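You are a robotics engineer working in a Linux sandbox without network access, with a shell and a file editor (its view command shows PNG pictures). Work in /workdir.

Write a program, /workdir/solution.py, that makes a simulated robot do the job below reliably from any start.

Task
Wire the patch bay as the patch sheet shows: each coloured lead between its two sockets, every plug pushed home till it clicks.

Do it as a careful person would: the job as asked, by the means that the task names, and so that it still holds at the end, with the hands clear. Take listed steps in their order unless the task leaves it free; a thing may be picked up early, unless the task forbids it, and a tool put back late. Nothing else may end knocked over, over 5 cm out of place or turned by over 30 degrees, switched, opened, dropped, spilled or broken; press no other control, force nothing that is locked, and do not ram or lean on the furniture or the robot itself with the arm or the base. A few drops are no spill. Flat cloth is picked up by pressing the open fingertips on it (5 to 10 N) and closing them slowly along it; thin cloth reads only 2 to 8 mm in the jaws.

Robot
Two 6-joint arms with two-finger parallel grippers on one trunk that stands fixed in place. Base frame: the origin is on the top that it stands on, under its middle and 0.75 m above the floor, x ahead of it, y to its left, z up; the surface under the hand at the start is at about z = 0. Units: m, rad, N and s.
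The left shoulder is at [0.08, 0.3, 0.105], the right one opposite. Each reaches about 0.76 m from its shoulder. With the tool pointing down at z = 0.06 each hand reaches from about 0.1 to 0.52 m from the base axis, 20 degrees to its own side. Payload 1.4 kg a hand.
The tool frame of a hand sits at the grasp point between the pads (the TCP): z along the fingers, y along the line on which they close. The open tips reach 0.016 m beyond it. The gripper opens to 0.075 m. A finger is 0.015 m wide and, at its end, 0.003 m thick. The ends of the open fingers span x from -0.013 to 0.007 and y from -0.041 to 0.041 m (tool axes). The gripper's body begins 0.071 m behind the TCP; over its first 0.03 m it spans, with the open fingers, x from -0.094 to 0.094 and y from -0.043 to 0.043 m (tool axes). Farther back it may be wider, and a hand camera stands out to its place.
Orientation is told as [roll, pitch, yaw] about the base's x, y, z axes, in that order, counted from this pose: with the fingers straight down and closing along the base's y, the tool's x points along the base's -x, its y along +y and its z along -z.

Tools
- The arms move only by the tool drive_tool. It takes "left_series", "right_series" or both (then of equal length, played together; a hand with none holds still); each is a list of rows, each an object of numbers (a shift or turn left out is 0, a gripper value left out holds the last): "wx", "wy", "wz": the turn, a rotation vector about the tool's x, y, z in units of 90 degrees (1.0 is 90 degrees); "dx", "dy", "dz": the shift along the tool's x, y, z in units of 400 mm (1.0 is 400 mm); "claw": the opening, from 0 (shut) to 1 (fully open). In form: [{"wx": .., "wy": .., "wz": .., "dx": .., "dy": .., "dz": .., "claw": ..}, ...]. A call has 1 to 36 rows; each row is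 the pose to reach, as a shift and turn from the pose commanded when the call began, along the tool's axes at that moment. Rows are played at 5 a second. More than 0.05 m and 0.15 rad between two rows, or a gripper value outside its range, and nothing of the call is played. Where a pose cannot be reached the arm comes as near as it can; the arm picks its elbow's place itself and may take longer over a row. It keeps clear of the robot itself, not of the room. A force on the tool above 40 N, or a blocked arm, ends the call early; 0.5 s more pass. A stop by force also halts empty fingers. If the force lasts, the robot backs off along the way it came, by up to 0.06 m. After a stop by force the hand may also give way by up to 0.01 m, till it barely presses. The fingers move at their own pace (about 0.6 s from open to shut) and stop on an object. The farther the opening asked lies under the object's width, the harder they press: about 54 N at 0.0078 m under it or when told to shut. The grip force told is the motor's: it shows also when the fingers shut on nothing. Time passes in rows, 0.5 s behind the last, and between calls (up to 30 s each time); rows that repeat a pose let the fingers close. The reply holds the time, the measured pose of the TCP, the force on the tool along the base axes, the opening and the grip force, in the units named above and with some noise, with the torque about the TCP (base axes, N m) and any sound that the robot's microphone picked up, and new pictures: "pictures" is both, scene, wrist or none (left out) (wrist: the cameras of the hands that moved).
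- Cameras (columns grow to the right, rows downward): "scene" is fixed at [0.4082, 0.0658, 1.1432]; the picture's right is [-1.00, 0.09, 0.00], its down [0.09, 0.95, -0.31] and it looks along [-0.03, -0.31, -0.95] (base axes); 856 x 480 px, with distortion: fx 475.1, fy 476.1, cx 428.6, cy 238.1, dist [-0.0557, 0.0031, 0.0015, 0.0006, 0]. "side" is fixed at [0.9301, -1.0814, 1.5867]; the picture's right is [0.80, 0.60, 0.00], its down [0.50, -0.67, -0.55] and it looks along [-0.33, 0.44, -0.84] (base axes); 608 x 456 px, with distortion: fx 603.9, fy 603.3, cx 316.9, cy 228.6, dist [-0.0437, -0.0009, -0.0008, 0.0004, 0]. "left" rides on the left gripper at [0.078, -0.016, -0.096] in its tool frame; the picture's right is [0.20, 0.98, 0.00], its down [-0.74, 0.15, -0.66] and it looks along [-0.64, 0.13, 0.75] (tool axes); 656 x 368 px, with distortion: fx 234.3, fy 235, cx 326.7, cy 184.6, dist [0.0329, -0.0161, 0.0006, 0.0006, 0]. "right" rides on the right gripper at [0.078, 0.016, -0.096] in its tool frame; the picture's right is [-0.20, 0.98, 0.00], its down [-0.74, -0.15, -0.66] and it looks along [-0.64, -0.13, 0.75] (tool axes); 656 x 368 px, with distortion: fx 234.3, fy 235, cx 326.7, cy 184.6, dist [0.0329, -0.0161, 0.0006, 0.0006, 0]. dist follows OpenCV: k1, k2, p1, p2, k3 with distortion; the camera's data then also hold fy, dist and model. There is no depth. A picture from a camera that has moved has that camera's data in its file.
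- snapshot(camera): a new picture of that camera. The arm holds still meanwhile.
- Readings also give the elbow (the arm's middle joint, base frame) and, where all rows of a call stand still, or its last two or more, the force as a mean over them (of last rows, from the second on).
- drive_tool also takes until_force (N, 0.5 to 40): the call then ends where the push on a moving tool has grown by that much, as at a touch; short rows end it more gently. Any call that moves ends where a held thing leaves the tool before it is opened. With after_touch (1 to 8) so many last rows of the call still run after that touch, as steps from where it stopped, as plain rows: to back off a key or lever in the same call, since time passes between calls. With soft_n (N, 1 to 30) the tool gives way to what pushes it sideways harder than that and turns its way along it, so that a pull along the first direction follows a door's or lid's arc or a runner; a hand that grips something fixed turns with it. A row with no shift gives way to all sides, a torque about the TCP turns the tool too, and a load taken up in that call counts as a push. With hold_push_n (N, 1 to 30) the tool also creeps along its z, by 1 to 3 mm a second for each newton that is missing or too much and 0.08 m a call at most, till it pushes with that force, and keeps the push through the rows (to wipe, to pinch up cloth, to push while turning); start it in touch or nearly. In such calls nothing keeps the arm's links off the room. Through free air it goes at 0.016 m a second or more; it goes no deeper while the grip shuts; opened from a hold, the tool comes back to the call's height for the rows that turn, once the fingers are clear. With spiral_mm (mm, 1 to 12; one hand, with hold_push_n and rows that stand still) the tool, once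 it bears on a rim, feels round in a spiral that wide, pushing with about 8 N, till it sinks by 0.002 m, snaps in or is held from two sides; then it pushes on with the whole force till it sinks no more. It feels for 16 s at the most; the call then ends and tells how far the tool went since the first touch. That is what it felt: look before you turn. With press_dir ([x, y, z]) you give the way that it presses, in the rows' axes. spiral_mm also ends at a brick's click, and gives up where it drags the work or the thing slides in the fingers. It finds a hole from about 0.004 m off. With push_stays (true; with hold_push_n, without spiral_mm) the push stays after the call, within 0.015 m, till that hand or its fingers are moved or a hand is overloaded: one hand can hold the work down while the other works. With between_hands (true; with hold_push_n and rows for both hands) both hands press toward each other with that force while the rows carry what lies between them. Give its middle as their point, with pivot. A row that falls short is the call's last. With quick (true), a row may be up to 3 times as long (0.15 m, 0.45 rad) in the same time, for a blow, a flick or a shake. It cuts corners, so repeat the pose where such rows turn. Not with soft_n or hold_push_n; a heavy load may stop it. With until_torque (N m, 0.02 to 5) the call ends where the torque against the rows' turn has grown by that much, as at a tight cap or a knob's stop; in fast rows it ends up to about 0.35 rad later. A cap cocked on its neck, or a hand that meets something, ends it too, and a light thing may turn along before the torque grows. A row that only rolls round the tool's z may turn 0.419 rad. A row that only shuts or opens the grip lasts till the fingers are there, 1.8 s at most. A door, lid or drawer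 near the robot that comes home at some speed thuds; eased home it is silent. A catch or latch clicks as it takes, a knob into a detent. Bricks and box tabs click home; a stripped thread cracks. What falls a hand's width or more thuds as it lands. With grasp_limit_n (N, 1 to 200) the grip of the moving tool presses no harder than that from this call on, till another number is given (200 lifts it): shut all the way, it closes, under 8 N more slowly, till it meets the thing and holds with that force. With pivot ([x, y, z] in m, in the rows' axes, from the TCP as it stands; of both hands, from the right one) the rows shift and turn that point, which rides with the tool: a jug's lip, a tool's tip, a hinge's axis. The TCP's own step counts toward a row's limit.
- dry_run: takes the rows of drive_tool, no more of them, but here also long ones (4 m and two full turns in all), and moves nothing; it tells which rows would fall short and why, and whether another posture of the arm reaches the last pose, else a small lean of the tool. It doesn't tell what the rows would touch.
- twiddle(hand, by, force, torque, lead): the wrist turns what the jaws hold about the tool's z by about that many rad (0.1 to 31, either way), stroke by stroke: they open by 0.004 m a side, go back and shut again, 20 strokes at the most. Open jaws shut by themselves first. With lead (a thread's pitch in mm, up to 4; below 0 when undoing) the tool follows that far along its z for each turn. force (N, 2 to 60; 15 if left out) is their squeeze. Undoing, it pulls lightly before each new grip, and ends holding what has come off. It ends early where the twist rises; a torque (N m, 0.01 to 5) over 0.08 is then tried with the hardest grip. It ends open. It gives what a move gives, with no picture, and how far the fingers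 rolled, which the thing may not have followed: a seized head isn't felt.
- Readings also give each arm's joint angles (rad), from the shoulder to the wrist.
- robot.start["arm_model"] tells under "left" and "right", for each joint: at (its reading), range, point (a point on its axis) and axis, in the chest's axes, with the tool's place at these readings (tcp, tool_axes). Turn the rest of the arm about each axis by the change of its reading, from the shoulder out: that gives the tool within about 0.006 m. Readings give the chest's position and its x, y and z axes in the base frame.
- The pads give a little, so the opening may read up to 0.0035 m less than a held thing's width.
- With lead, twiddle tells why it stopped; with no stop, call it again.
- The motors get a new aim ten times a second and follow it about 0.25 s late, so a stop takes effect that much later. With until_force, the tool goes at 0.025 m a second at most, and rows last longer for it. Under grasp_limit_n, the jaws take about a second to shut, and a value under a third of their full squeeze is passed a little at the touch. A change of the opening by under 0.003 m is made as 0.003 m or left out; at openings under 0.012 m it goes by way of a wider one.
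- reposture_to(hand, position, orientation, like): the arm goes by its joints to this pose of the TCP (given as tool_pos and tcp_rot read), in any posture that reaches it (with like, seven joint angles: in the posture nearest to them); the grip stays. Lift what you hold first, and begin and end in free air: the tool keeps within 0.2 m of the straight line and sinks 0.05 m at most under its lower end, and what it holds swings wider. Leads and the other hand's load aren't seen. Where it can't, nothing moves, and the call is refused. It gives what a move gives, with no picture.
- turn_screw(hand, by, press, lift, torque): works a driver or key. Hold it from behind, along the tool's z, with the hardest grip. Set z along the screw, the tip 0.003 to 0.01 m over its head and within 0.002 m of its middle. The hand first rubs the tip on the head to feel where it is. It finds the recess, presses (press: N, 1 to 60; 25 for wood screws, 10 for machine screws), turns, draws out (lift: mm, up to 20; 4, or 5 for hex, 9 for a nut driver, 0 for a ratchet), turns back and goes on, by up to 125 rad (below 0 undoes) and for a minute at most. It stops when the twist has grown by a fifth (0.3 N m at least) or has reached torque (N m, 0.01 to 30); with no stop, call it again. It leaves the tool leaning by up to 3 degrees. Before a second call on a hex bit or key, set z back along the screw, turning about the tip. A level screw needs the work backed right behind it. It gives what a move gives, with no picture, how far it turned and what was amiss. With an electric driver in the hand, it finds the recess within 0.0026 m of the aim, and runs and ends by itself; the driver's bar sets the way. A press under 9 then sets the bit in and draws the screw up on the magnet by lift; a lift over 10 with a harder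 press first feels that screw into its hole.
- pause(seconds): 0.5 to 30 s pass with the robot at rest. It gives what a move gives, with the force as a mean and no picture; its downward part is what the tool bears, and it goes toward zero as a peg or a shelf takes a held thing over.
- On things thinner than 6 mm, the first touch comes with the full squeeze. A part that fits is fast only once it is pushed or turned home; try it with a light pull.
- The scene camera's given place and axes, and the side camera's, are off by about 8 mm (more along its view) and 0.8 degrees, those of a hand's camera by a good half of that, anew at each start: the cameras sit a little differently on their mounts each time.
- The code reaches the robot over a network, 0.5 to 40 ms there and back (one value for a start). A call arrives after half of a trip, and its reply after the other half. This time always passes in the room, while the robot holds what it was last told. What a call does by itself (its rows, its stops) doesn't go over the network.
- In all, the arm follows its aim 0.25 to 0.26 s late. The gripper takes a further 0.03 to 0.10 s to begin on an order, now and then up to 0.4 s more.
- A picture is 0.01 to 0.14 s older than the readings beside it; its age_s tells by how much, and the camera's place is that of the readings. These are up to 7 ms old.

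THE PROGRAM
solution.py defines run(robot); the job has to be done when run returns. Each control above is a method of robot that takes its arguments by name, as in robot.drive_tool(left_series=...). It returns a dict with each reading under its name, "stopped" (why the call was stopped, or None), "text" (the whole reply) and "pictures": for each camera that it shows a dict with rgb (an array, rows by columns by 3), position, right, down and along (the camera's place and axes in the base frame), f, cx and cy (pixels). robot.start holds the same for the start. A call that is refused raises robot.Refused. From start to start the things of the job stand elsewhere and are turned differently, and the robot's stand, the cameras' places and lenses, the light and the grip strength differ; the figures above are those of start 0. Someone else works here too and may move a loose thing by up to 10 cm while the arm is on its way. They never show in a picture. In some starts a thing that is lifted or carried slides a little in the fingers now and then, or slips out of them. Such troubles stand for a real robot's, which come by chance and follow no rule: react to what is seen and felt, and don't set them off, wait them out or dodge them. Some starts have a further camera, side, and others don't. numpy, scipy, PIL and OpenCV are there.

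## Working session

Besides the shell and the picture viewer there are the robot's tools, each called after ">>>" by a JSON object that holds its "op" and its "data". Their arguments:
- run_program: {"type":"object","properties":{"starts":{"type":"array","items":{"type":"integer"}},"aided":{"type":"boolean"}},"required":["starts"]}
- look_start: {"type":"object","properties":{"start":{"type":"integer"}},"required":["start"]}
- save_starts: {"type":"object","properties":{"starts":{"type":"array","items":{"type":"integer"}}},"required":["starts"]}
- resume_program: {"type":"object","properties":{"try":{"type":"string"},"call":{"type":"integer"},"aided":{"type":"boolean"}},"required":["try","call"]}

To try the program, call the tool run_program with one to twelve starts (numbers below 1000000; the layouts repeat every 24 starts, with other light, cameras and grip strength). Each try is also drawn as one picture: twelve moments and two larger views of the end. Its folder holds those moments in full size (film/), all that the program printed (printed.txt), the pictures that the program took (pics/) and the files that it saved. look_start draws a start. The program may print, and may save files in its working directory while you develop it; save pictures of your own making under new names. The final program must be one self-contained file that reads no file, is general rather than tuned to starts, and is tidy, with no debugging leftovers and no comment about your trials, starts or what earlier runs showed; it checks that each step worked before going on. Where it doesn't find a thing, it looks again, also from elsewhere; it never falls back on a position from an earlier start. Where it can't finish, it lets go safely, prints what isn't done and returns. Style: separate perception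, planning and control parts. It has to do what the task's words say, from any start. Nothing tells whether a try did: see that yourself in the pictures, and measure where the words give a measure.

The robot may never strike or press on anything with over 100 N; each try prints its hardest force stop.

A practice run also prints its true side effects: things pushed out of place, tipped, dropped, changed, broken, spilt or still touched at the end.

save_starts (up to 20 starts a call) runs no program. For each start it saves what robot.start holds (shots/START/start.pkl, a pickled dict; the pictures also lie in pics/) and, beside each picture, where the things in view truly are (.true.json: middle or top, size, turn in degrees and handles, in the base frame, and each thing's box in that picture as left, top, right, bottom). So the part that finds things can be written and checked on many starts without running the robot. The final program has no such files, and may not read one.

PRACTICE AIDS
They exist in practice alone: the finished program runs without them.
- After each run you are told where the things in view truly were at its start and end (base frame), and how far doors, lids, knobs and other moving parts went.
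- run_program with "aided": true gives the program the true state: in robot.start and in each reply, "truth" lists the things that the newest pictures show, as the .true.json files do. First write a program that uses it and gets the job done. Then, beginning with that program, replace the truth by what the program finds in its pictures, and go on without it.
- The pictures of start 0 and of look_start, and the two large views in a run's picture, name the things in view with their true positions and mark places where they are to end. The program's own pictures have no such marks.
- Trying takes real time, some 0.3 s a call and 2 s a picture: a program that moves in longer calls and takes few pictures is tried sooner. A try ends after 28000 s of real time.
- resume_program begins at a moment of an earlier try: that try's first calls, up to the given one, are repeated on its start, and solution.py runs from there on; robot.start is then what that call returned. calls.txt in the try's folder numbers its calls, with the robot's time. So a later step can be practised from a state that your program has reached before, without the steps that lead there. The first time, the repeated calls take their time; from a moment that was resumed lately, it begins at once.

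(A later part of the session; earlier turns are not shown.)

```bash
cd /workdir; cat > sh.sh <<'E'
#!/bin/bash
# compact trace
sed -e 's/  */ /g; s/\[ /[/g; s/\. / /g; s/\.\]/]/g; s/ \]/]/g; s/ g=[0-9.]* / /; s/t=[0-9.]* //; s/w=0.012[67] //; s/right hand out of reach, approached as far as the arm can/OUT/; s/ dy [-0-9.]*//; s/ own \[[^]]*\]//; s/\(e=\[[^]]*\]\) \[[^]]*\]/\1/' $1/trace.txt | awk '/^[0-9]/{printf "\n%s",$0;next}{printf " %s",$0}' | awk -v a=${2:-0} -v b=${3:-9999} '$1>=a&&$1<=b' | cut -c1-${4:-220}
E
./sh.sh runs/018_start0 8
```

```text
8 [purple over] p=[382.4 -589.2 252.8] [-20.8 34.9 -0] e=[1.1 -0.3 2.9] F=[-3.4, 3.2, -4.9] w=0.0333 
9 [purple over] p=[377.3 -589.8 79.6] [19.8 -4 -0.2] e=[-1.1 0.2 0.3] F=[-5.1, 5.0, -1.0] w=0.0333 
10 [purple over] p=[381.1 -590.1 36.1] [19.9 -13.7 -0.1] e=[0.7 -0.8 1.5] F=[0.9, -0.9, 0.8] w=0.0333   theta 76.0 tip [334 -606 7] | c=[370 -593 7] d=[-0.94 -0.34 -0] | c=[386 -638 7] d=[-0.95 -0.32 -0]
11 [down] p=[380.3 -590.8 24] [20.1 -14.3 -0.3] e=[-0.1 -1.6 9.5] F=[4.9, -1.9, 7.1] w=0.0333 
12 [grip] p=[378.3 -589.2 24.4] [20 -14.6 0.1] e=[-2.1 0 10] F=[0.8, -0.2, 4.2]   theta 76.0 tip [333 -601 8] | c=[369 -589 7] d=[-0.95 -0.32 0.02] | c=[386 -638 7] d=[-0.94 -0.35 -0]
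13 [drag] p=[318.5 -592.6 25.3] [34.7 -13.5 -2.1] e=[9.4 -2.2 7.7] F=[-0.1, 2.4, 4.5] w=0.0125   theta 76.0 tip [280 -616 6] | c=[312 -594 7] d=[-0.82 -0.57 -0.02] | c=[381 -656 7] d=[-0.59 -0.81 -0]
14 [drag] p=[314.9 -591 21.3] [35.1 -13.9 -0.9] e=[5.7 -0.5 3.7] F=[1.1, 1.0, 1.7] w=0.0207 
15 [tilt] p=[313.1 -588.3 22.4] [34.9 -33.9 -0.5] e=[0.3 -0.2 7.6] F=[0.7, 0.5, 2.1] w=0.0207   theta 54.0 tip [277 -610 6] | c=[310 -590 7] d=[-0.85 -0.53 -0.03] | c=[381 -656 7] d=[-0.59 -0.81 -0]
16 [grip] p=[312.4 -588 22.5] [35 -34.4 -0.5] e=[-0.4 0.1 7.7] F=[1.0, 0.8, 2.5] w=0.0129   theta 54.0 tip [277 -609 6] | c=[308 -587 7] d=[-0.82 -0.58 -0.03] | c=[381 -656 7] d=[-0.51 -0.86 -0]
17 [raise] p=[343.2 -575 58.9] [-25 52.6 0.5] e=[-1.4 1.6 -3.2] F=[0.4, -0.3, 0.0] w=0.0129   theta 55.0 tip [352 -578 16] | c=[353 -579 54] d=[-0.02 0.02 -1] | c=[365 -670 21] d=[-0.7 -0.49 -0.52]
18 [lift] p=[344.3 -576.2 349.1] [-25.5 52.9 0.3] e=[-0.3 0.4 -2.9] F=[-0.3, 0.3, -1.7] w=0.0129   theta 54.0 tip [352 -585 307] | c=[352 -586 345] d=[0 0.03 -1] | c=[365 -648 240] d=[-0.14 -0.03 -0.99]
19 [carry] p=[291.3 -171.6 348.8] [0.5 53 -0.4] e=[-2.4 -0.2 -3.3] F=[0.7, -2.0, -3.7]   theta 53.0 tip [301 -165 308] | c=[301 -165 346] d=[0 0 -1] | c=[330 -201 233] d=[-0.18 -0.14 -0.97]
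20 [lower] p=[294 -172.7 215] [0.2 53.1 -0.3] e=[0.4 -1.3 -2.1] F=[0.7, 0.5, 0.1]   theta 53.0 tip [304 -169 173] | c=[304 -168 211] d=[0 -0.02 -1] | c=[330 -207 96] d=[-0.17 -0.13 -0.98]
21 [lower] p=[293.1 -179.6 156.3] [0.2 53.1 -0.3] e=[-0.6 -0.7 -0.8] F=[0.6, 0.6, 0.8]   theta 54.0 tip [303 -177 115] | c=[303 -177 153] d=[-0.01 -0.01 -1] | c=[321 -222 82] d=[-0.29 -0.14 -0.95]
22 [hover] p=[293.1 -186.7 96] [0 53.3 -0.2] e=[-0.5 -0.3 -0.1] F=[0.0, 1.0, 1.4]   theta 53.0 tip [304 -184 54] | c=[304 -184 93] d=[0 0 -1] | c=[323 -224 81] d=[-0.37 -0.17 -0.91]
23 [align] p=[298.5 -186.2 92.5] [-0.2 53.4 0.1] e=[-0.1 -0.8 1.9] F=[0.3, 0.1, -0.7]   theta 53.0 tip [309 -184 52] | c=[309 -184 90] d=[0 0 -1] | c=[325 -224 80] d=[-0.41 -0.18 -0.89]
24 [peck] p=[297.4 -184.2 82.4] [-0 53.5 0.5] e=[4.3 4.3 7.4] F=[0.3, -0.7, -0.5]   theta 53.0 tip [309 -183 42] | c=[309 -183 80] d=[0 0 -1] | c=[326 -224 80] d=[-0.43 -0.18 -0.88]
25 [push2] p=[298.1 -184 76.2] [-0.1 53.5 0.3] e=[7 5.6 10.7] F=[-0.4, 0.2, 2.1]   theta 53.0 tip [309 -183 34] | c=[309 -183 73] d=[0 0 -1] | c=[246 -193 55] d=[-0.77 0.48 -0.42]
26 [push4] p=[298.2 -184.5 68.7] [0.3 53.2 0.1] e=[14.9 9.8 18.8] F=[0.1, 0.7, 4.0]   theta 54.0 tip [309 -183 28] | c=[309 -183 66] d=[-0.01 -0.01 -1] | c=[250 -208 55] d=[-0.79 0.34 -0.5]
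27 [relax] p=[298.5 -183.6 69.5] [0.2 53.1 0.5] e=[0.4 0.9 0.8] F=[1.4, 0.4, 1.7] 
28 [relax] p=[298.5 -185.7 69.2] [0.4 53 -0.1] e=[0.3 -1.2 0.5] F=[0.5, 0.2, 0.5] w=0.0249   theta 53.0 tip [310 -183 28] | c=[310 -183 66] d=[0 0 -1] | c=[250 -208 55] d=[-0.79 0.34 -0.5]
29 [steepen] p=[299.9 -186.5 72.5] [-0 30 0.2] e=[-1.1 -0.9 -1.1] F=[1.3, 1.3, 0.2] w=0.0249   theta 30.0 tip [310 -183 28] | c=[310 -183 66] d=[0 0 -1] | c=[253 -208 55] d=[-0.88 0.29 -0.37]
30 [grip] p=[300.1 -184.7 72.7] [-0 30 0.5] e=[-0.9 0.9 -0.9] F=[-1.3, 0.5, -0.3] w=0.0129   theta 31.0 tip [308 -183 28] | c=[309 -183 66] d=[-0.02 0 -1] | c=[257 -208 55] d=[-0.93 0.16 -0.33]
31 [home12] p=[298.6 -185.2 69.8] [0.2 29.2 0.3] e=[38.1 17 30.1] F=[-0.1, 0.9, 11.2]   theta 30.0 tip [308 -183 27] | c=[309 -183 65] d=[-0.02 0 -1] | c=[258 -208 54] d=[-0.93 0.16 -0.33]
32 [home16] p=[297.3 -185.3 63.4] [0.4 28.6 -0.1] e=[50.8 23.1 33.9] F=[2.0, 1.2, 12.2]   theta 29.0 tip [310 -183 20] | c=[310 -183 58] d=[0 0 -1] | c=[258 -209 54] d=[-0.93 0.19 -0.31]
33 [home18] p=[296 -185.9 58.7] [0.1 29.6 0] e=[57.3 26.1 38.8] F=[-1.3, 1.3, 17.8]   theta 29.0 tip [309 -182 19] | c=[309 -183 57] d=[0.01 0.02 -1] | c=[258 -209 54] d=[-0.93 0.19 -0.31]
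34 [home21] p=[294.4 -186.8 56.7] [0.1 29.2 -0.2] e=[67 30.4 45.5] F=[-2.8, -0.4, 24.3]   theta 29.0 tip [309 -183 19] | c=[309 -183 57] d=[0 0 -1] | c=[257 -209 54] d=[-0.93 0.19 -0.33]
35 [relax] p=[299.3 -183.7 63.2] [-0.5 30.8 0.7] e=[5.1 3.2 6.6] F=[-0.5, -0.5, 1.5] 
36 [relax] p=[299.2 -182.7 63.3] [-0.6 30.8 1] e=[5 4.2 6.7] F=[-0.3, -0.3, 1.7] w=0.0249   theta 32.0 tip [309 -183 19] | c=[309 -183 57] d=[-0.01 -0.01 -1] | c=[256 -210 54] d=[-0.9 0.27 -0.34]
37 [steepen] p=[298.6 -182 63.6] [-0.1 29.8 0.1] e=[-0.7 0.7 0.2] F=[-1.0, -1.9, -1.0] w=0.0249   theta 30.0 tip [309 -183 19] | c=[309 -183 57] d=[-0.01 -0.01 -1] | c=[256 -209 54] d=[-0.9 0.27 -0.34]
38 [grip] p=[298.4 -182.5 63.9] [0 29.8 -0] e=[-0.9 0.2 0.5] F=[0.0, -0.5, 0.8]   theta 31.0 tip [308 -182 19] | c=[309 -182 57] d=[-0.02 0 -1] | c=[256 -209 55] d=[-0.92 0.18 -0.34]
39 [home12] p=[297.1 -184 62.2] [0.1 29.5 -0.1] e=[38 16.1 30.4] F=[0.4, 1.5, 11.8]   theta 29.0 tip [309 -182 19] | c=[309 -182 57] d=[0 0 -1] | c=[256 -209 55] d=[-0.92 0.18 -0.34]
40 [home16] p=[295.7 -184.4 60] [0.3 28.9 -0.5] e=[50.4 22 37.1] F=[-0.1, -1.2, 16.4]   theta 29.0 tip [309 -182 19] | c=[309 -182 57] d=[0 0 -1] | c=[256 -209 55] d=[-0.92 0.18 -0.34]
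41 [home18] p=[294.8 -185.3 58.4] [0.1 30 -0.9] e=[56.7 24.4 41] F=[-3.5, -1.0, 21.8]   theta 30.0 tip [309 -181 19] | c=[309 -182 57] d=[0.01 0.02 -1] | c=[256 -209 55] d=[-0.91 0.19 -0.36]
42 [home21] p=[293.5 -186.1 56.8] [0.7 29.4 -1.5] e=[66.1 28.5 45.1] F=[-3.3, -0.9, 24.0]   theta 29.0 tip [309 -181 19] | c=[309 -182 57] d=[0.01 0.02 -1] | c=[256 -209 55] d=[-0.91 0.19 -0.36]
43 [relax] p=[299 -184.1 63.3] [0 30.8 -0.2] e=[5.7 2.2 6.6] F=[-0.5, 0.3, 4.9] 
44 [relax] p=[298.5 -188.1 63.5] [0.3 30.9 -1.6] e=[5.1 -1.9 6.8] F=[-1.0, 0.3, 3.4] w=0.0247   theta 32.0 tip [308 -182 19] | c=[309 -182 57] d=[-0.02 0 -1] | c=[255 -210 55] d=[-0.89 0.27 -0.37]
45 [steepen] p=[299.4 -189.4 63.4] [-0.1 30 -0.1] e=[0.8 -1 -0.3] F=[-0.4, 0.3, -0.1] w=0.0247   theta 31.0 tip [308 -182 19] | c=[309 -182 57] d=[-0.02 0 -1] | c=[255 -210 55] d=[-0.88 0.29 -0.37]
46 [grip] p=[299.6 -185 63.9] [-0.3 30.2 0.9] e=[1.1 3.4 0.2] F=[-0.6, 1.1, -0.1]   theta 30.0 tip [309 -182 19] | c=[309 -183 57] d=[0.01 0.02 -1] | c=[256 -209 55] d=[-0.91 0.19 -0.36]
47 [home12] p=[297.9 -185.3 62.2] [0.1 29.6 0.9] e=[38.8 17.7 31.3] F=[-1.5, -0.7, 15.0]   theta 31.0 tip [308 -183 18] | c=[309 -183 56] d=[-0.02 0 -1] | c=[256 -209 55] d=[-0.91 0.19 -0.36]
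48 [home16] p=[296.3 -186 59.7] [0.4 29.2 0.6] e=[51.5 23.5 37.9] F=[0.7, 1.4, 19.1]   theta 29.0 tip [309 -183 18] | c=[309 -183 56] d=[0 0 -1] | c=[256 -209 55] d=[-0.91 0.19 -0.36]
49 [home18] p=[295.5 -186.2 58.4] [0.4 30 -0.1] e=[58.2 26.7 42.2] F=[-3.3, 0.8, 22.1]   theta 30.0 tip [309 -182 19] | c=[309 -183 57] d=[0.01 0.02 -1] | c=[256 -209 55] d=[-0.91 0.19 -0.37]
50 [home21] p=[294 -187.2 56.5] [0.2 29.6 0] e=[67.8 30.7 46] F=[-3.1, 0.9, 23.5]   theta 30.0 tip [309 -183 18] | c=[309 -183 56] d=[0 0 -1] | c=[256 -209 55] d=[-0.9 0.21 -0.37]
51 [relax] p=[298.5 -183.4 63.5] [-0.3 31.2 1] e=[4.7 3.9 7] F=[-1.4, -1.8, 0.7] 
52 [relax] p=[298.8 -182.3 63.6] [-0.5 31.3 1.7] e=[5 5.1 7.2] F=[0.5, -0.4, 2.3] w=0.0247   theta 31.0 tip [309 -183 18] | c=[309 -183 56] d=[0 0 -1] | c=[256 -210 55] d=[-0.89 0.24 -0.37]
53 [flatten] p=[296 -182.5 81] [0.7 47.6 0] e=[-1.4 0.6 0.9] F=[0.2, 0.1, 0.6] w=0.0247   theta 48.0 tip [309 -183 18] | c=[309 -183 56] d=[0 0 -1] | c=[253 -211 55] d=[-0.84 0.32 -0.44]
54 [back] p=[273 -181.7 87.1] [0.6 47.9 0.2] e=[0.6 1.6 1.1] F=[1.1, -0.3, -1.1] w=0.0247   theta 48.0 tip [309 -183 18] | c=[309 -183 56] d=[0 0 -1] | c=[253 -211 55] d=[-0.84 0.32 -0.44] second [0.253 -0.211 0.055] [-0
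55 [near] p=[229 -209.1 88.2] [-9.6 44.8 -0.2] e=[-0.6 -0.1 -0.3] F=[0.4, -0.4, -2.4] w=0.0336   theta 108.0 tip [221 -199 38] | c=[253 -211 55] d=[-0.84 0.32 -0.44] | c=[309 -183 56] d=[0 0 -1]
56 [near] p=[254.3 -214.5 65.3] [-10.1 45.3 0.1] e=[0.3 -1.2 1.6] F=[-0.9, -0.3, -1.3] w=0.0336   theta 109.0 tip [221 -199 38] | c=[253 -211 55] d=[-0.84 0.32 -0.44] | c=[309 -183 56] d=[0 0 -1]
57 [grip] p=[254.4 -214.9 64.5] [-10.2 44.9 0] e=[0.4 -1.7 0.7] F=[-0.8, 0.3, 0.6]   theta 111.0 tip [217 -207 39] | c=[252 -213 55] d=[-0.9 0.16 -0.41] | c=[309 -183 56] d=[0 0 -1]
58 [carry] p=[257.9 -222.7 101.9] [-26.9 87.8 12.2] e=[-0.3 1 -1.4] F=[0.3, 1.3, 0.5] 
59 [hover] p=[257.5 -222.5 99.7] [-32.6 87.8 17.9] e=[-0.7 1.2 -0.6] F=[0.3, -0.9, 0.1]   theta 111.0 tip [245 -219 59] | c=[259 -223 94] d=[-0.38 0.11 -0.92] | c=[309 -183 56] d=[-0 -0 -1]
60 [align] p=[283.6 -227.6 93.4] [-21.6 84.6 4.4] e=[-0.4 1.7 1.2] F=[-0.9, 0.3, 0.9]   theta 111.0 tip [269 -223 52] | c=[285 -228 87] d=[-0.42 0.13 -0.9] | c=[309 -183 56] d=[-0 -0 -1]
61 [align] p=[286 -229.9 92] [-24.5 83.9 6.9] e=[0 2.2 2.8] F=[-1.3, -1.8, 3.0]   theta 111.0 tip [271 -224 52] | c=[287 -230 86] d=[-0.43 0.16 -0.89] | c=[309 -183 56] d=[-0 -0 -1]
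62 [align] p=[287.5 -230.1 90.6] [-22 83.7 4.3] e=[1.3 4 3.9] F=[-1.2, -2.6, 2.9]   theta 111.0 tip [272 -224 51] | c=[288 -230 85] d=[-0.43 0.15 -0.89] | c=[309 -183 56] d=[-0 -0 -1]
63 [peck] p=[288.5 -229.7 88.5] [-11.9 82.9 -6.2] e=[4.1 5.5 14] F=[-6.7, -3.2, 13.3]   theta 111.0 tip [273 -225 50] | c=[290 -230 84] d=[-0.45 0.14 -0.88] | c=[309 -183 56] d=[-0 -0 -1]
64 [push2] p=[288.1 -230.4 88.7] [-14 82.9 -4.3] e=[4.2 5.3 14.7] F=[-3.2, -2.2, 12.1]   theta 111.0 tip [272 -226 50] | c=[289 -231 84] d=[-0.45 0.13 -0.88] | c=[309 -183 56] d=[-0 -0 -1]
65 [push4] p=[288.3 -230.8 87.9] [-13.2 82.7 -5.3] e=[6.6 6.6 19.9] F=[-1.0, -2.6, 11.9]   theta 111.0 tip [272 -225 50] | c=[289 -231 84] d=[-0.44 0.16 -0.88] | c=[309 -183 56] d=[-0 -0 -1]
```

```bash
cd /workdir && ls && ls runs && wc -l src/*.py dev.py e15.py && cat src/10_geometry.py
```

```text
bay0.py
build.py
cal.pkl
cal1.py
cal2.py
core.py
dev.py
e1.py
e10.py
e11.py
e12.py
e13.py
e14.py
e15.py
e2.py
e3.py
e4.py
e5.py
e6.py
e7.py
e8.py
e9.py
geo0.py
kin0.py
lib0.py
m1.py
m2.py
mont.py
pics
runs
sh.sh
shots
solution.py
src
start0
t1.py
t2.py
t3.py
t4.py
t5.py
t6.py
t7.py
tl.py
v
vw.py
vz.py
003_start0
004_start0
004_start13
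004_start6
005_start0
006_start15
007_start0
008_start0
009_start0
010_start0
011_start0
012_start0
013_start0
014_start0
015_start0
016_start0
017_start0
018_start0
  153 src/10_geometry.py
   87 src/20_bay.py
  120 src/50_arm.py
   97 src/70_hand.py
   81 dev.py
  105 e15.py
  643 total
"""Wire the patch bay as the patch sheet shows.

Parts: geometry, perception (bay, sheet, plugs), arm model, planning, control, the job.
Units are metres and radians unless a name says otherwise.
"""
import cv2
import numpy as np
from scipy.optimize import least_squares
from scipy.spatial.transform import Rotation

# =============================================================================
# Geometry
# =============================================================================

UP = np.array([0.0, 0.0, 1.0])
FINGERS_DOWN = np.diag([-1.0, 1.0, -1.0])


def norm(v):
    return np.linalg.norm(v, axis=-1)


def unit(v):
    v = np.asarray(v, float)
    return v / np.maximum(norm(v), 1e-9)[..., None]


def ramp(x, low, high):
    """0 at low, 1 at high, linear in between."""
    return np.clip((x - low) / (high - low), 0.0, 1.0)


def turn(rotvec):
    rotvec = np.asarray(rotvec, float)
    return Rotation.from_rotvec(rotvec.reshape(-1, 3)).as_matrix().reshape(rotvec.shape + (3,))


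def rotvec_of(R):
    return Rotation.from_matrix(R.reshape(-1, 3, 3)).as_rotvec().reshape(R.shape[:-1])


def attitude(yaw_deg, tilt_deg=0.0, roll_deg=0.0):
    """Tool axes; a positive tilt lowers the camera and swings the fingers away from it."""
    yaw, tilt, roll = np.radians([yaw_deg, tilt_deg, roll_deg])
    return turn([0, 0, yaw]) @ turn([0, -tilt, 0]) @ turn([roll, 0, 0]) @ FINGERS_DOWN


class Pose:
    """A place and three axes (the columns of R), or a stack of them."""

    def __init__(self, p, R=None):
        self.p = np.asarray(p, float)
        self.R = np.eye(3) if R is None else np.asarray(R, float)

    @staticmethod
    def stack(poses):
        return Pose([pose.p for pose in poses], [pose.R for pose in poses])

    @staticmethod
    def placing(own_point, at, R):
        """The pose with axes R that brings its own point to the place at."""
        return Pose(at - R @ own_point, R)

    def __getitem__(self, index):
        return Pose(self.p[index], self.R[index])

    def __matmul__(self, other):
        return Pose(self.p + (self.R @ other.p[..., None])[..., 0], self.R @ other.R)

    def inverse(self):
        back = np.swapaxes(self.R, -1, -2)
        return Pose(-(back @ self.p[..., None])[..., 0], back)

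    def to_world(self, points):
        origin = self.p[..., None, :] if self.p.ndim > 1 else self.p
        return np.asarray(points, float) @ np.swapaxes(self.R, -1, -2) + origin

    def to_own(self, points):
        return (np.asarray(points, float) - self.p) @ self.R

    def shifted(self, step):
        return Pose(self.p + step, self.R)

    def nudged(self, step):
        """Shifted by step[:3] and turned by step[3:], both along the outer axes."""
        return Pose(self.p + step[:3], turn(step[3:]) @ self.R)

    def gap_to(self, other):
        """Distance and angle to another pose."""
        return norm(other.p - self.p), norm(rotvec_of(np.swapaxes(self.R, -1, -2) @ other.R))


class View:
    """A picture with its lens and the pose of its camera."""

    def __init__(self, picture):
        self.rgb = np.asarray(picture["rgb"])
        u, _, vt = np.linalg.svd(np.column_stack([picture[k] for k in ("right", "down", "along")]))
        self.pose = Pose(picture["position"], u @ vt)
        self.focal = np.array([picture["f"], picture.get("fy", picture["f"])], float)
        self.middle = np.array([picture["cx"], picture["cy"]], float)
        self.dist = np.asarray(picture.get("dist", np.zeros(5)), float)
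        self.open = np.ones(self.rgb.shape[:2], np.float32)
        self.logs = np.log(self.rgb.astype(np.float32) + 6)
        self.grey = np.log(self.rgb.mean(axis=2, dtype=np.float32) + 12)

    def project(self, points, pose=None):
        """Pixels of the points; far outside the picture for points that the lens can't see."""
        own = (pose or self.pose).to_own(points)
        depth = np.maximum(own[..., 2], 1e-4)
        x, y = own[..., 0] / depth, own[..., 1] / depth
        r2 = np.minimum(x * x + y * y, 3.5)
        k1, k2, p1, p2, k3 = self.dist
        gain = 1 + r2 * (k1 + r2 * (k2 + r2 * k3))
        bent = np.stack([x * gain + 2 * p1 * np.clip(x * y, -2, 2) + p2 * (r2 + 2 * np.minimum(x * x, r2)),
                         y * gain + 2 * p2 * np.clip(x * y, -2, 2) + p1 * (r2 + 2 * np.minimum(y * y, r2))], -1)
        return np.clip(bent * self.focal + self.middle, -2e4, 2e4)

    def rays(self, pixels):
        lens = np.array([[self.focal[0], 0, self.middle[0]], [0, self.focal[1], self.middle[1]], [0, 0, 1]])
        flat = cv2.undistortPoints(np.asarray(pixels, float).reshape(-1, 1, 2), lens, self.dist).reshape(-1, 2)
        return unit(np.column_stack([flat, np.ones(len(flat))]) @ self.pose.R.T)

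    def sample(self, image, points):
        """Values of an image of this view where the points are seen."""
        return sample_image(image, self.project(points))


def sample_image(image, pixels):
    """Interpolated values at the pixels; 0 outside the image."""
    flat = pixels.reshape(-1, 2).astype(np.float32)
    padded = np.vstack([flat, np.zeros((-len(flat) % 512, 2), np.float32)]).reshape(-1, 512, 2)
    values = cv2.remap(image, padded, None, cv2.INTER_LINEAR, borderMode=cv2.BORDER_CONSTANT)
    return values.reshape((-1,) + image.shape[2:])[:len(flat)].reshape(pixels.shape[:-1] + image.shape[2:])


def plane_grid(half_x, half_y, cell):
    """Points of a grid in the plane z = 0: rows along x, columns along y."""
    nx, ny = round(half_x / cell), round(half_y / cell)
    x, y = np.meshgrid(np.arange(-nx, nx + 1) * cell, np.arange(-ny, ny + 1) * cell, indexing="ij")
    return np.stack([x, y, np.zeros_like(x)], -1)


def peak_of(scores):
    """Height of the highest peak, and its offset in cells from the middle of the scores."""
    i, j = np.unravel_index(np.argmax(scores), scores.shape)
    place = np.array([i, j], float)
    if 0 < i < scores.shape[0] - 1 and 0 < j < scores.shape[1] - 1:
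        for axis, (before, at, after) in enumerate((scores[i - 1:i + 2, j], scores[i, j - 1:j + 2])):
            place[axis] += 0.5 * (before - after) / min(before + after - 2 * at, -1e-9)
    return float(scores[i, j]), place - (np.array(scores.shape) - 1) / 2
```

```bash
cd /workdir && cat src/20_bay.py src/50_arm.py src/70_hand.py
```

```text
# =============================================================================
# Perception: the bay
# =============================================================================

BAY_HEIGHT = 0.045
BAY_HALF = np.array([0.050, 0.1335])
SOCKETS = np.array([[(row - 0.5) * 0.038, (column - 2.5) * 0.043, 0.0]
                    for row in range(2) for column in range(6)])


def plate_look(points):
    """Rough brightness of the bay's top at points in its own frame, without the lettering."""
    x, y = points[..., 0], points[..., 1]
    look = np.where(x < -0.0325, 1.25, np.where((x > 0.033) & (x < 0.048), 0.3, 1.0))
    radius = norm(points[..., None, :] - SOCKETS).min(axis=-1)
    look = look * np.interp(radius * 1000, [3.2, 3.6, 4.4, 4.8, 8.7, 9.3], [0, 0.9, 0.9, 0, 0, 1])
    return np.where((abs(x) < BAY_HALF[0]) & (abs(y) < BAY_HALF[1]), look, 0.0).astype(np.float32)


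def local_contrast(image, valid, fine, coarse):
    """Band-pass with its amplitude evened out, so that shade and glare count little."""
    def blur(values, sigma):
        return cv2.GaussianBlur(values * valid, (0, 0), sigma) / (cv2.GaussianBlur(valid, (0, 0), sigma) + 1e-3)
    band = blur(image, fine) - blur(image, coarse)
    return band / np.sqrt(blur(band * band, coarse) + 0.005) * valid


def find_plate(view, guess, reach, turns_deg):
    """The bay's pose as this view has it, searched for round a guess, and how well it matches."""
    cell = 0.0015
    half = BAY_HALF + 0.012
    look = plate_look(plane_grid(*half, cell))
    look = local_contrast(look, np.ones_like(look), 1.0, 5.0)
    grid = plane_grid(*(half + reach), cell)
    best = (-1.0, guess)
    for angle in np.radians(turns_deg):
        pose = Pose(guess.p, turn([0, 0, angle]) @ guess.R)
        pixels = view.project(pose.to_world(grid))
        seen = local_contrast(sample_image(view.grey, pixels), np.floor(sample_image(view.open, pixels) + 1e-3), 1.0, 5.0)
        score, cells = peak_of(cv2.matchTemplate(seen, look, cv2.TM_CCORR) / np.sum(look * look))
        if score > best[0]:
            best = (score, Pose(pose.to_world(np.append(cells * cell, 0)), pose.R))
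    return best[1], best[0]


def spot_sockets(view, bay, reach, which=range(len(SOCKETS))):
    """Numbers and pixels of the empty sockets that show within reach of where they are expected."""
    cell, half = 0.0004, 0.0116
    look = cv2.GaussianBlur(plate_look(plane_grid(half, half, cell) + SOCKETS[2]), (0, 0), 1.3)
    grid = plane_grid(half + reach, half + reach, cell)
    numbers, pixels = [], []
    for number in which:
        patch = view.sample(view.grey, bay.to_world(grid + SOCKETS[number]))
        score, cells = peak_of(cv2.matchTemplate(patch, look, cv2.TM_CCOEFF_NORMED))
        place = SOCKETS[number] + np.append(cells * cell, 0)
        disc = bay.to_world(plane_grid(0.009, 0.009, 0.003) + place)
        if score > 0.6 and np.abs(cells).max() * cell < reach - cell and view.sample(view.open, disc).min() > 0.9:
            numbers.append(number)
            pixels.append(view.project(bay.to_world(place)))
    return np.array(numbers, int), np.array(pixels).reshape(-1, 2)


def fit_camera(view, points, pixels, slack, turn_slack):
    """The camera pose near the view's own that brings the points to the pixels, and their errors."""
    scale = np.repeat([slack, turn_slack], 3)

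    def errors(step):
        return view.project(points, view.pose.nudged(step * scale)) - pixels
    step = least_squares(lambda s: np.append(errors(s) / 0.3, s), np.zeros(6), loss="soft_l1").x
    return view.pose.nudged(step * scale), norm(errors(step))


def survey_sockets(view, bay):
    """Numbers and pixels of the sockets in a view whose pose may be off by centimetres."""
    seen, score = find_plate(view, bay, 0.04, [-3, 0, 3])
    told = view.pose
    view.pose = bay @ seen.inverse() @ told
    for reach in (0.008, 0.004, 0.002):
        numbers, pixels = spot_sockets(view, bay, reach)
        if len(numbers) < 4:
            break
        view.pose, errors = fit_camera(view, bay.to_world(SOCKETS[numbers]), pixels, 0.01, 0.05)
        numbers, pixels = numbers[errors < 0.6], pixels[errors < 0.6]
    view.pose = told
    return (numbers, pixels) if score > 0.2 and len(numbers) >= 5 else None


# =============================================================================
# Arm model: kinematics, and what the joint readings are off by
# =============================================================================

JOINTS = [0, 1, 3, 4, 5, 6]
PAD = np.array([-0.002, 0.0, 0.010])
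CAMERA = np.array([0.078, 0.016, -0.096])


class Arm:
    """Kinematics of one arm, with joint offsets, sag and the hand camera's mounting error."""

    LINK_MASSES = (1.0, 1.0, 0.5, 0.9)
    SAG_PER_NM = np.radians([0.0, 0.05, 0.05, 0.9, 0.9, 0.0])
    GIVE_PER_NM = 1 / np.array([80.0, 80.0, 80.0, 9.3, 9.5, 10.0])

    def __init__(self, start, side):
        model = start["arm_model"][side]
        chest = Pose(start["chest position"], np.transpose(start["chest axes"]))
        self.rest = np.array(model["at"])[JOINTS]
        self.low, self.high = np.array(model["range"])[JOINTS].T
        self.points = chest.to_world(np.array(model["point"])[JOINTS])
        self.axes = unit(np.array(model["axis"])[JOINTS]) @ chest.R.T
        u, _, vt = np.linalg.svd(np.transpose(model["tool_axes"]))
        self.tool = chest @ Pose(model["tcp"], u @ vt)
        self.offsets = np.zeros(6)
        self.mount = np.zeros(6)

    def chain(self, q):
        """Tool pose, joint points and joint axes at the angles q (which may be stacked)."""
        link = Pose(np.zeros(q.shape[:-1] + (3,)), np.broadcast_to(np.eye(3), q.shape[:-1] + (3, 3)))
        turns = turn(self.axes * (q - self.rest)[..., None])
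        points, axes = [], []
        for i, point in enumerate(self.points):
            points.append(link.p + link.R @ point)
            axes.append(link.R @ self.axes[i])
            link = link @ Pose(point - turns[..., i, :, :] @ point, turns[..., i, :, :])
        return link @ self.tool, np.stack(points, -2), np.stack(axes, -2)

    def forward(self, q):
        return self.chain(q)[0]

    def inverse(self, goal, margin=0.0):
        """Joint angles nearest to the goal pose(s) within the joints' ranges, and by how much they miss."""
        away = goal.p - self.points[0]
        q = np.zeros(goal.p.shape[:-1] + (6,)) + [0.0, 0.5, 1.3, 1.1, np.pi / 2, 0.0]
        q[..., 0] = np.arctan2(away[..., 1], away[..., 0]) * self.axes[0, 2]
        low, high = self.low + margin, self.high - margin
        for _ in range(25):
            tool, points, axes = self.chain(q)
            miss = np.concatenate([goal.p - tool.p, 0.1 * rotvec_of(goal.R @ np.swapaxes(tool.R, -1, -2))], -1)
            effect = np.concatenate([np.cross(axes, tool.p[..., None, :] - points), 0.1 * axes], -1)
            pull = (effect @ miss[..., None])[..., 0]
            effect = effect * ~(((q <= low) & (pull < 0)) | ((q >= high) & (pull > 0)))[..., None]
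            step = np.linalg.solve(effect @ np.swapaxes(effect, -1, -2) + 1e-4 * np.eye(6), effect @ miss[..., None])[..., 0]
            q = np.clip(q + step / np.maximum(1, 2.5 * np.abs(step).max(axis=-1, keepdims=True)), low, high)
            if np.abs(step).max() < 1e-4:
                break
        return q, norm(miss)

    def sag(self, q):
        """How far the weight of the links bends each joint."""
        tool, points, axes = self.chain(q)
        joint = np.moveaxis(points, -2, 0)
        centres = ((joint[1] + joint[2]) / 2, (joint[2] + joint[3]) / 2, joint[4], joint[5] + 0.03 * tool.R[..., 2])
        torque = 0.0
        for centre, mass, carriers in zip(centres, self.LINK_MASSES, (2, 3, 4, 6)):
            moment = np.cross(centre[..., None, :] - points, -9.8 * mass * UP)
            torque = torque + np.sum(axes * moment, axis=-1) * (np.arange(6) < carriers)
        return torque * self.SAG_PER_NM

    def correction(self, q):
        """The motion that takes the hand from where it is read to where it truly is."""
        return self.forward(q + self.offsets + self.sag(q)) @ self.forward(q).inverse()

    def true_camera(self, q, told):
        return self.correction(q) @ told @ Pose(self.mount[:3], turn(self.mount[3:]))

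    def reading_for(self, goal):
        """The pose(s) to command for the true goal, or for the nearest that the joints allow."""
        q, _ = self.inverse(goal)
        q = q - self.offsets - self.sag(q)
        cramped = ((q < self.low + 0.02) | (q > self.high - 0.02)).any(axis=-1)
        if cramped.any():
            q = np.where(cramped[..., None], self.inverse(self.forward(q), 0.02)[0], q)
        return self.forward(q)

    def braced(self, goal, point, force):
        """What to aim at so that the soft joints hold the goal while a point of the tool exerts the force."""
        q, _ = self.inverse(goal)
        tool, points, axes = self.chain(q)
        torque = np.sum(axes * np.cross(tool.to_world(point) - points, force), axis=-1)
        return self.forward(q + torque * self.GIVE_PER_NM)

    def reaches(self, goal, margin=0.06):
        return self.inverse(goal, margin)[1] < 5e-4


def calibrate(arm, bay, sightings):
    """Fit the arm's offsets, the camera's mount and the bay's pose to sightings of the sockets.

    A sighting is (joint angles, camera pose as told, view, socket numbers, pixels).
    Gives the bay's pose and the typical error in pixels.
    """
    spread = np.array([0.008, 0.012, 0.015, 0.025, 0.02, 0.03] + [0.004] * 3 + [0.008] * 3 + [0.02, 0.02, 0.05])
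    angles = np.array([sighting[0] for sighting in sightings])
    told = Pose.stack([sighting[1] for sighting in sightings])

    def errors(x):
        x = x * spread
        arm.offsets, arm.mount = x[:6], x[6:12]
        pose = bay.nudged(np.array([x[12], x[13], 0, 0, 0, x[14]]))
        cameras = arm.true_camera(angles, told)
        return pose, np.concatenate([view.project(pose.to_world(SOCKETS[numbers]), cameras[i]) - pixels
                                     for i, (_, _, view, numbers, pixels) in enumerate(sightings)])
    fit = least_squares(lambda x: np.append(errors(x)[1] / 1.0, x), np.zeros(len(spread)), loss="soft_l1", f_scale=2.0)
    pose, left = errors(fit.x)
    return pose, float(np.median(norm(left)))


# =============================================================================
# Control: one hand
# =============================================================================

class Trouble(Exception):
    """A step did not work out."""


def interpolate(start, goals, step, angle_step):
    """Poses that lead from the start through the goals in steps no longer than given."""
    poses = []
    for goal in goals:
        distance, angle = start.gap_to(goal)
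        count = max(1, int(np.ceil(max(distance / step, angle / angle_step))))
        swing = rotvec_of(start.R.T @ goal.R)
        poses += [Pose(start.p + part * (goal.p - start.p), start.R @ turn(part * swing))
                  for part in np.arange(1, count + 1) / count]
        start = goal
    return poses


class Hand:
    """Drives one arm. Goals are true poses of the tool; the arm model turns them into commands."""

    MOST_ROWS = 36

    def __init__(self, robot, side):
        self.robot, self.side = robot, side
        self.arm = Arm(robot.start, side)
        self.reply = robot.start
        self.command = self.reading

    def read(self, name):
        return self.reply[f"{self.side}_{name}"]

    @property
    def angles(self):
        return np.array(self.read("joint angles"))[JOINTS]

    @property
    def reading(self):
        return Pose(self.read("tool_pos"), Rotation.from_euler("xyz", self.read("tcp_rot")).as_matrix() @ FINGERS_DOWN)

    @property
    def pose(self):
        """Where the tool truly is."""
        return self.arm.correction(self.angles) @ self.reading

    @property
    def aim(self):
        """Where the tool would truly come to rest in free air."""
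        return self.arm.correction(self.angles) @ self.command

    @property
    def width(self):
        return self.read("width")

    def move(self, *goals, step=0.04, angle_step=0.13, rest=0, claw=None, **options):
        """Go through the goals, then rest for some rows. Tells whether no stop came between."""
        path = interpolate(self.aim, goals, step, angle_step) if goals else []
        readings = list(self.arm.reading_for(Pose.stack(path))) if path else []
        readings = interpolate(self.command, readings, 0.048, 0.145) if path else [self.command]
        readings += readings[-1:] * rest
        pictures = options.pop("pictures", "none")
        while readings:
            part, readings = readings[:self.MOST_ROWS], readings[self.MOST_ROWS:]
            if not self.play(part, claw, pictures="none" if readings else pictures, **options):
                return False
        return True

    def play(self, readings, claw, **options):
        rows = []
        for reading in readings:
            own = self.command.inverse() @ reading
            values = np.concatenate([own.p / 0.4, rotvec_of(own.R) / (np.pi / 2)])
            rows.append(dict(zip(("dx", "dy", "dz", "wx", "wy", "wz"), values.tolist())))
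            if claw is not None:
                rows[-1]["claw"] = float(claw)
        self.reply = self.robot.drive_tool(**{f"{self.side}_series": rows}, **options)
        whole = not self.reply["stopped"] and "out of reach" not in self.reply["text"]
        if whole:
            self.command = readings[-1]
        else:
            line = Pose.stack(interpolate(self.command, readings, 0.0003, 0.01))
            distance, angle = line.gap_to(self.reading)
            self.command = line[np.argmin(distance + 0.05 * angle)]
        return whole

    def view(self):
        """The hand camera's picture of the last move, with the camera's true pose."""
        view = View(self.reply["pictures"][self.side])
        view.told, view.angles = view.pose, self.angles
        view.pose = self.arm.true_camera(view.angles, view.told)
        view.tool = self.pose
        return view
```

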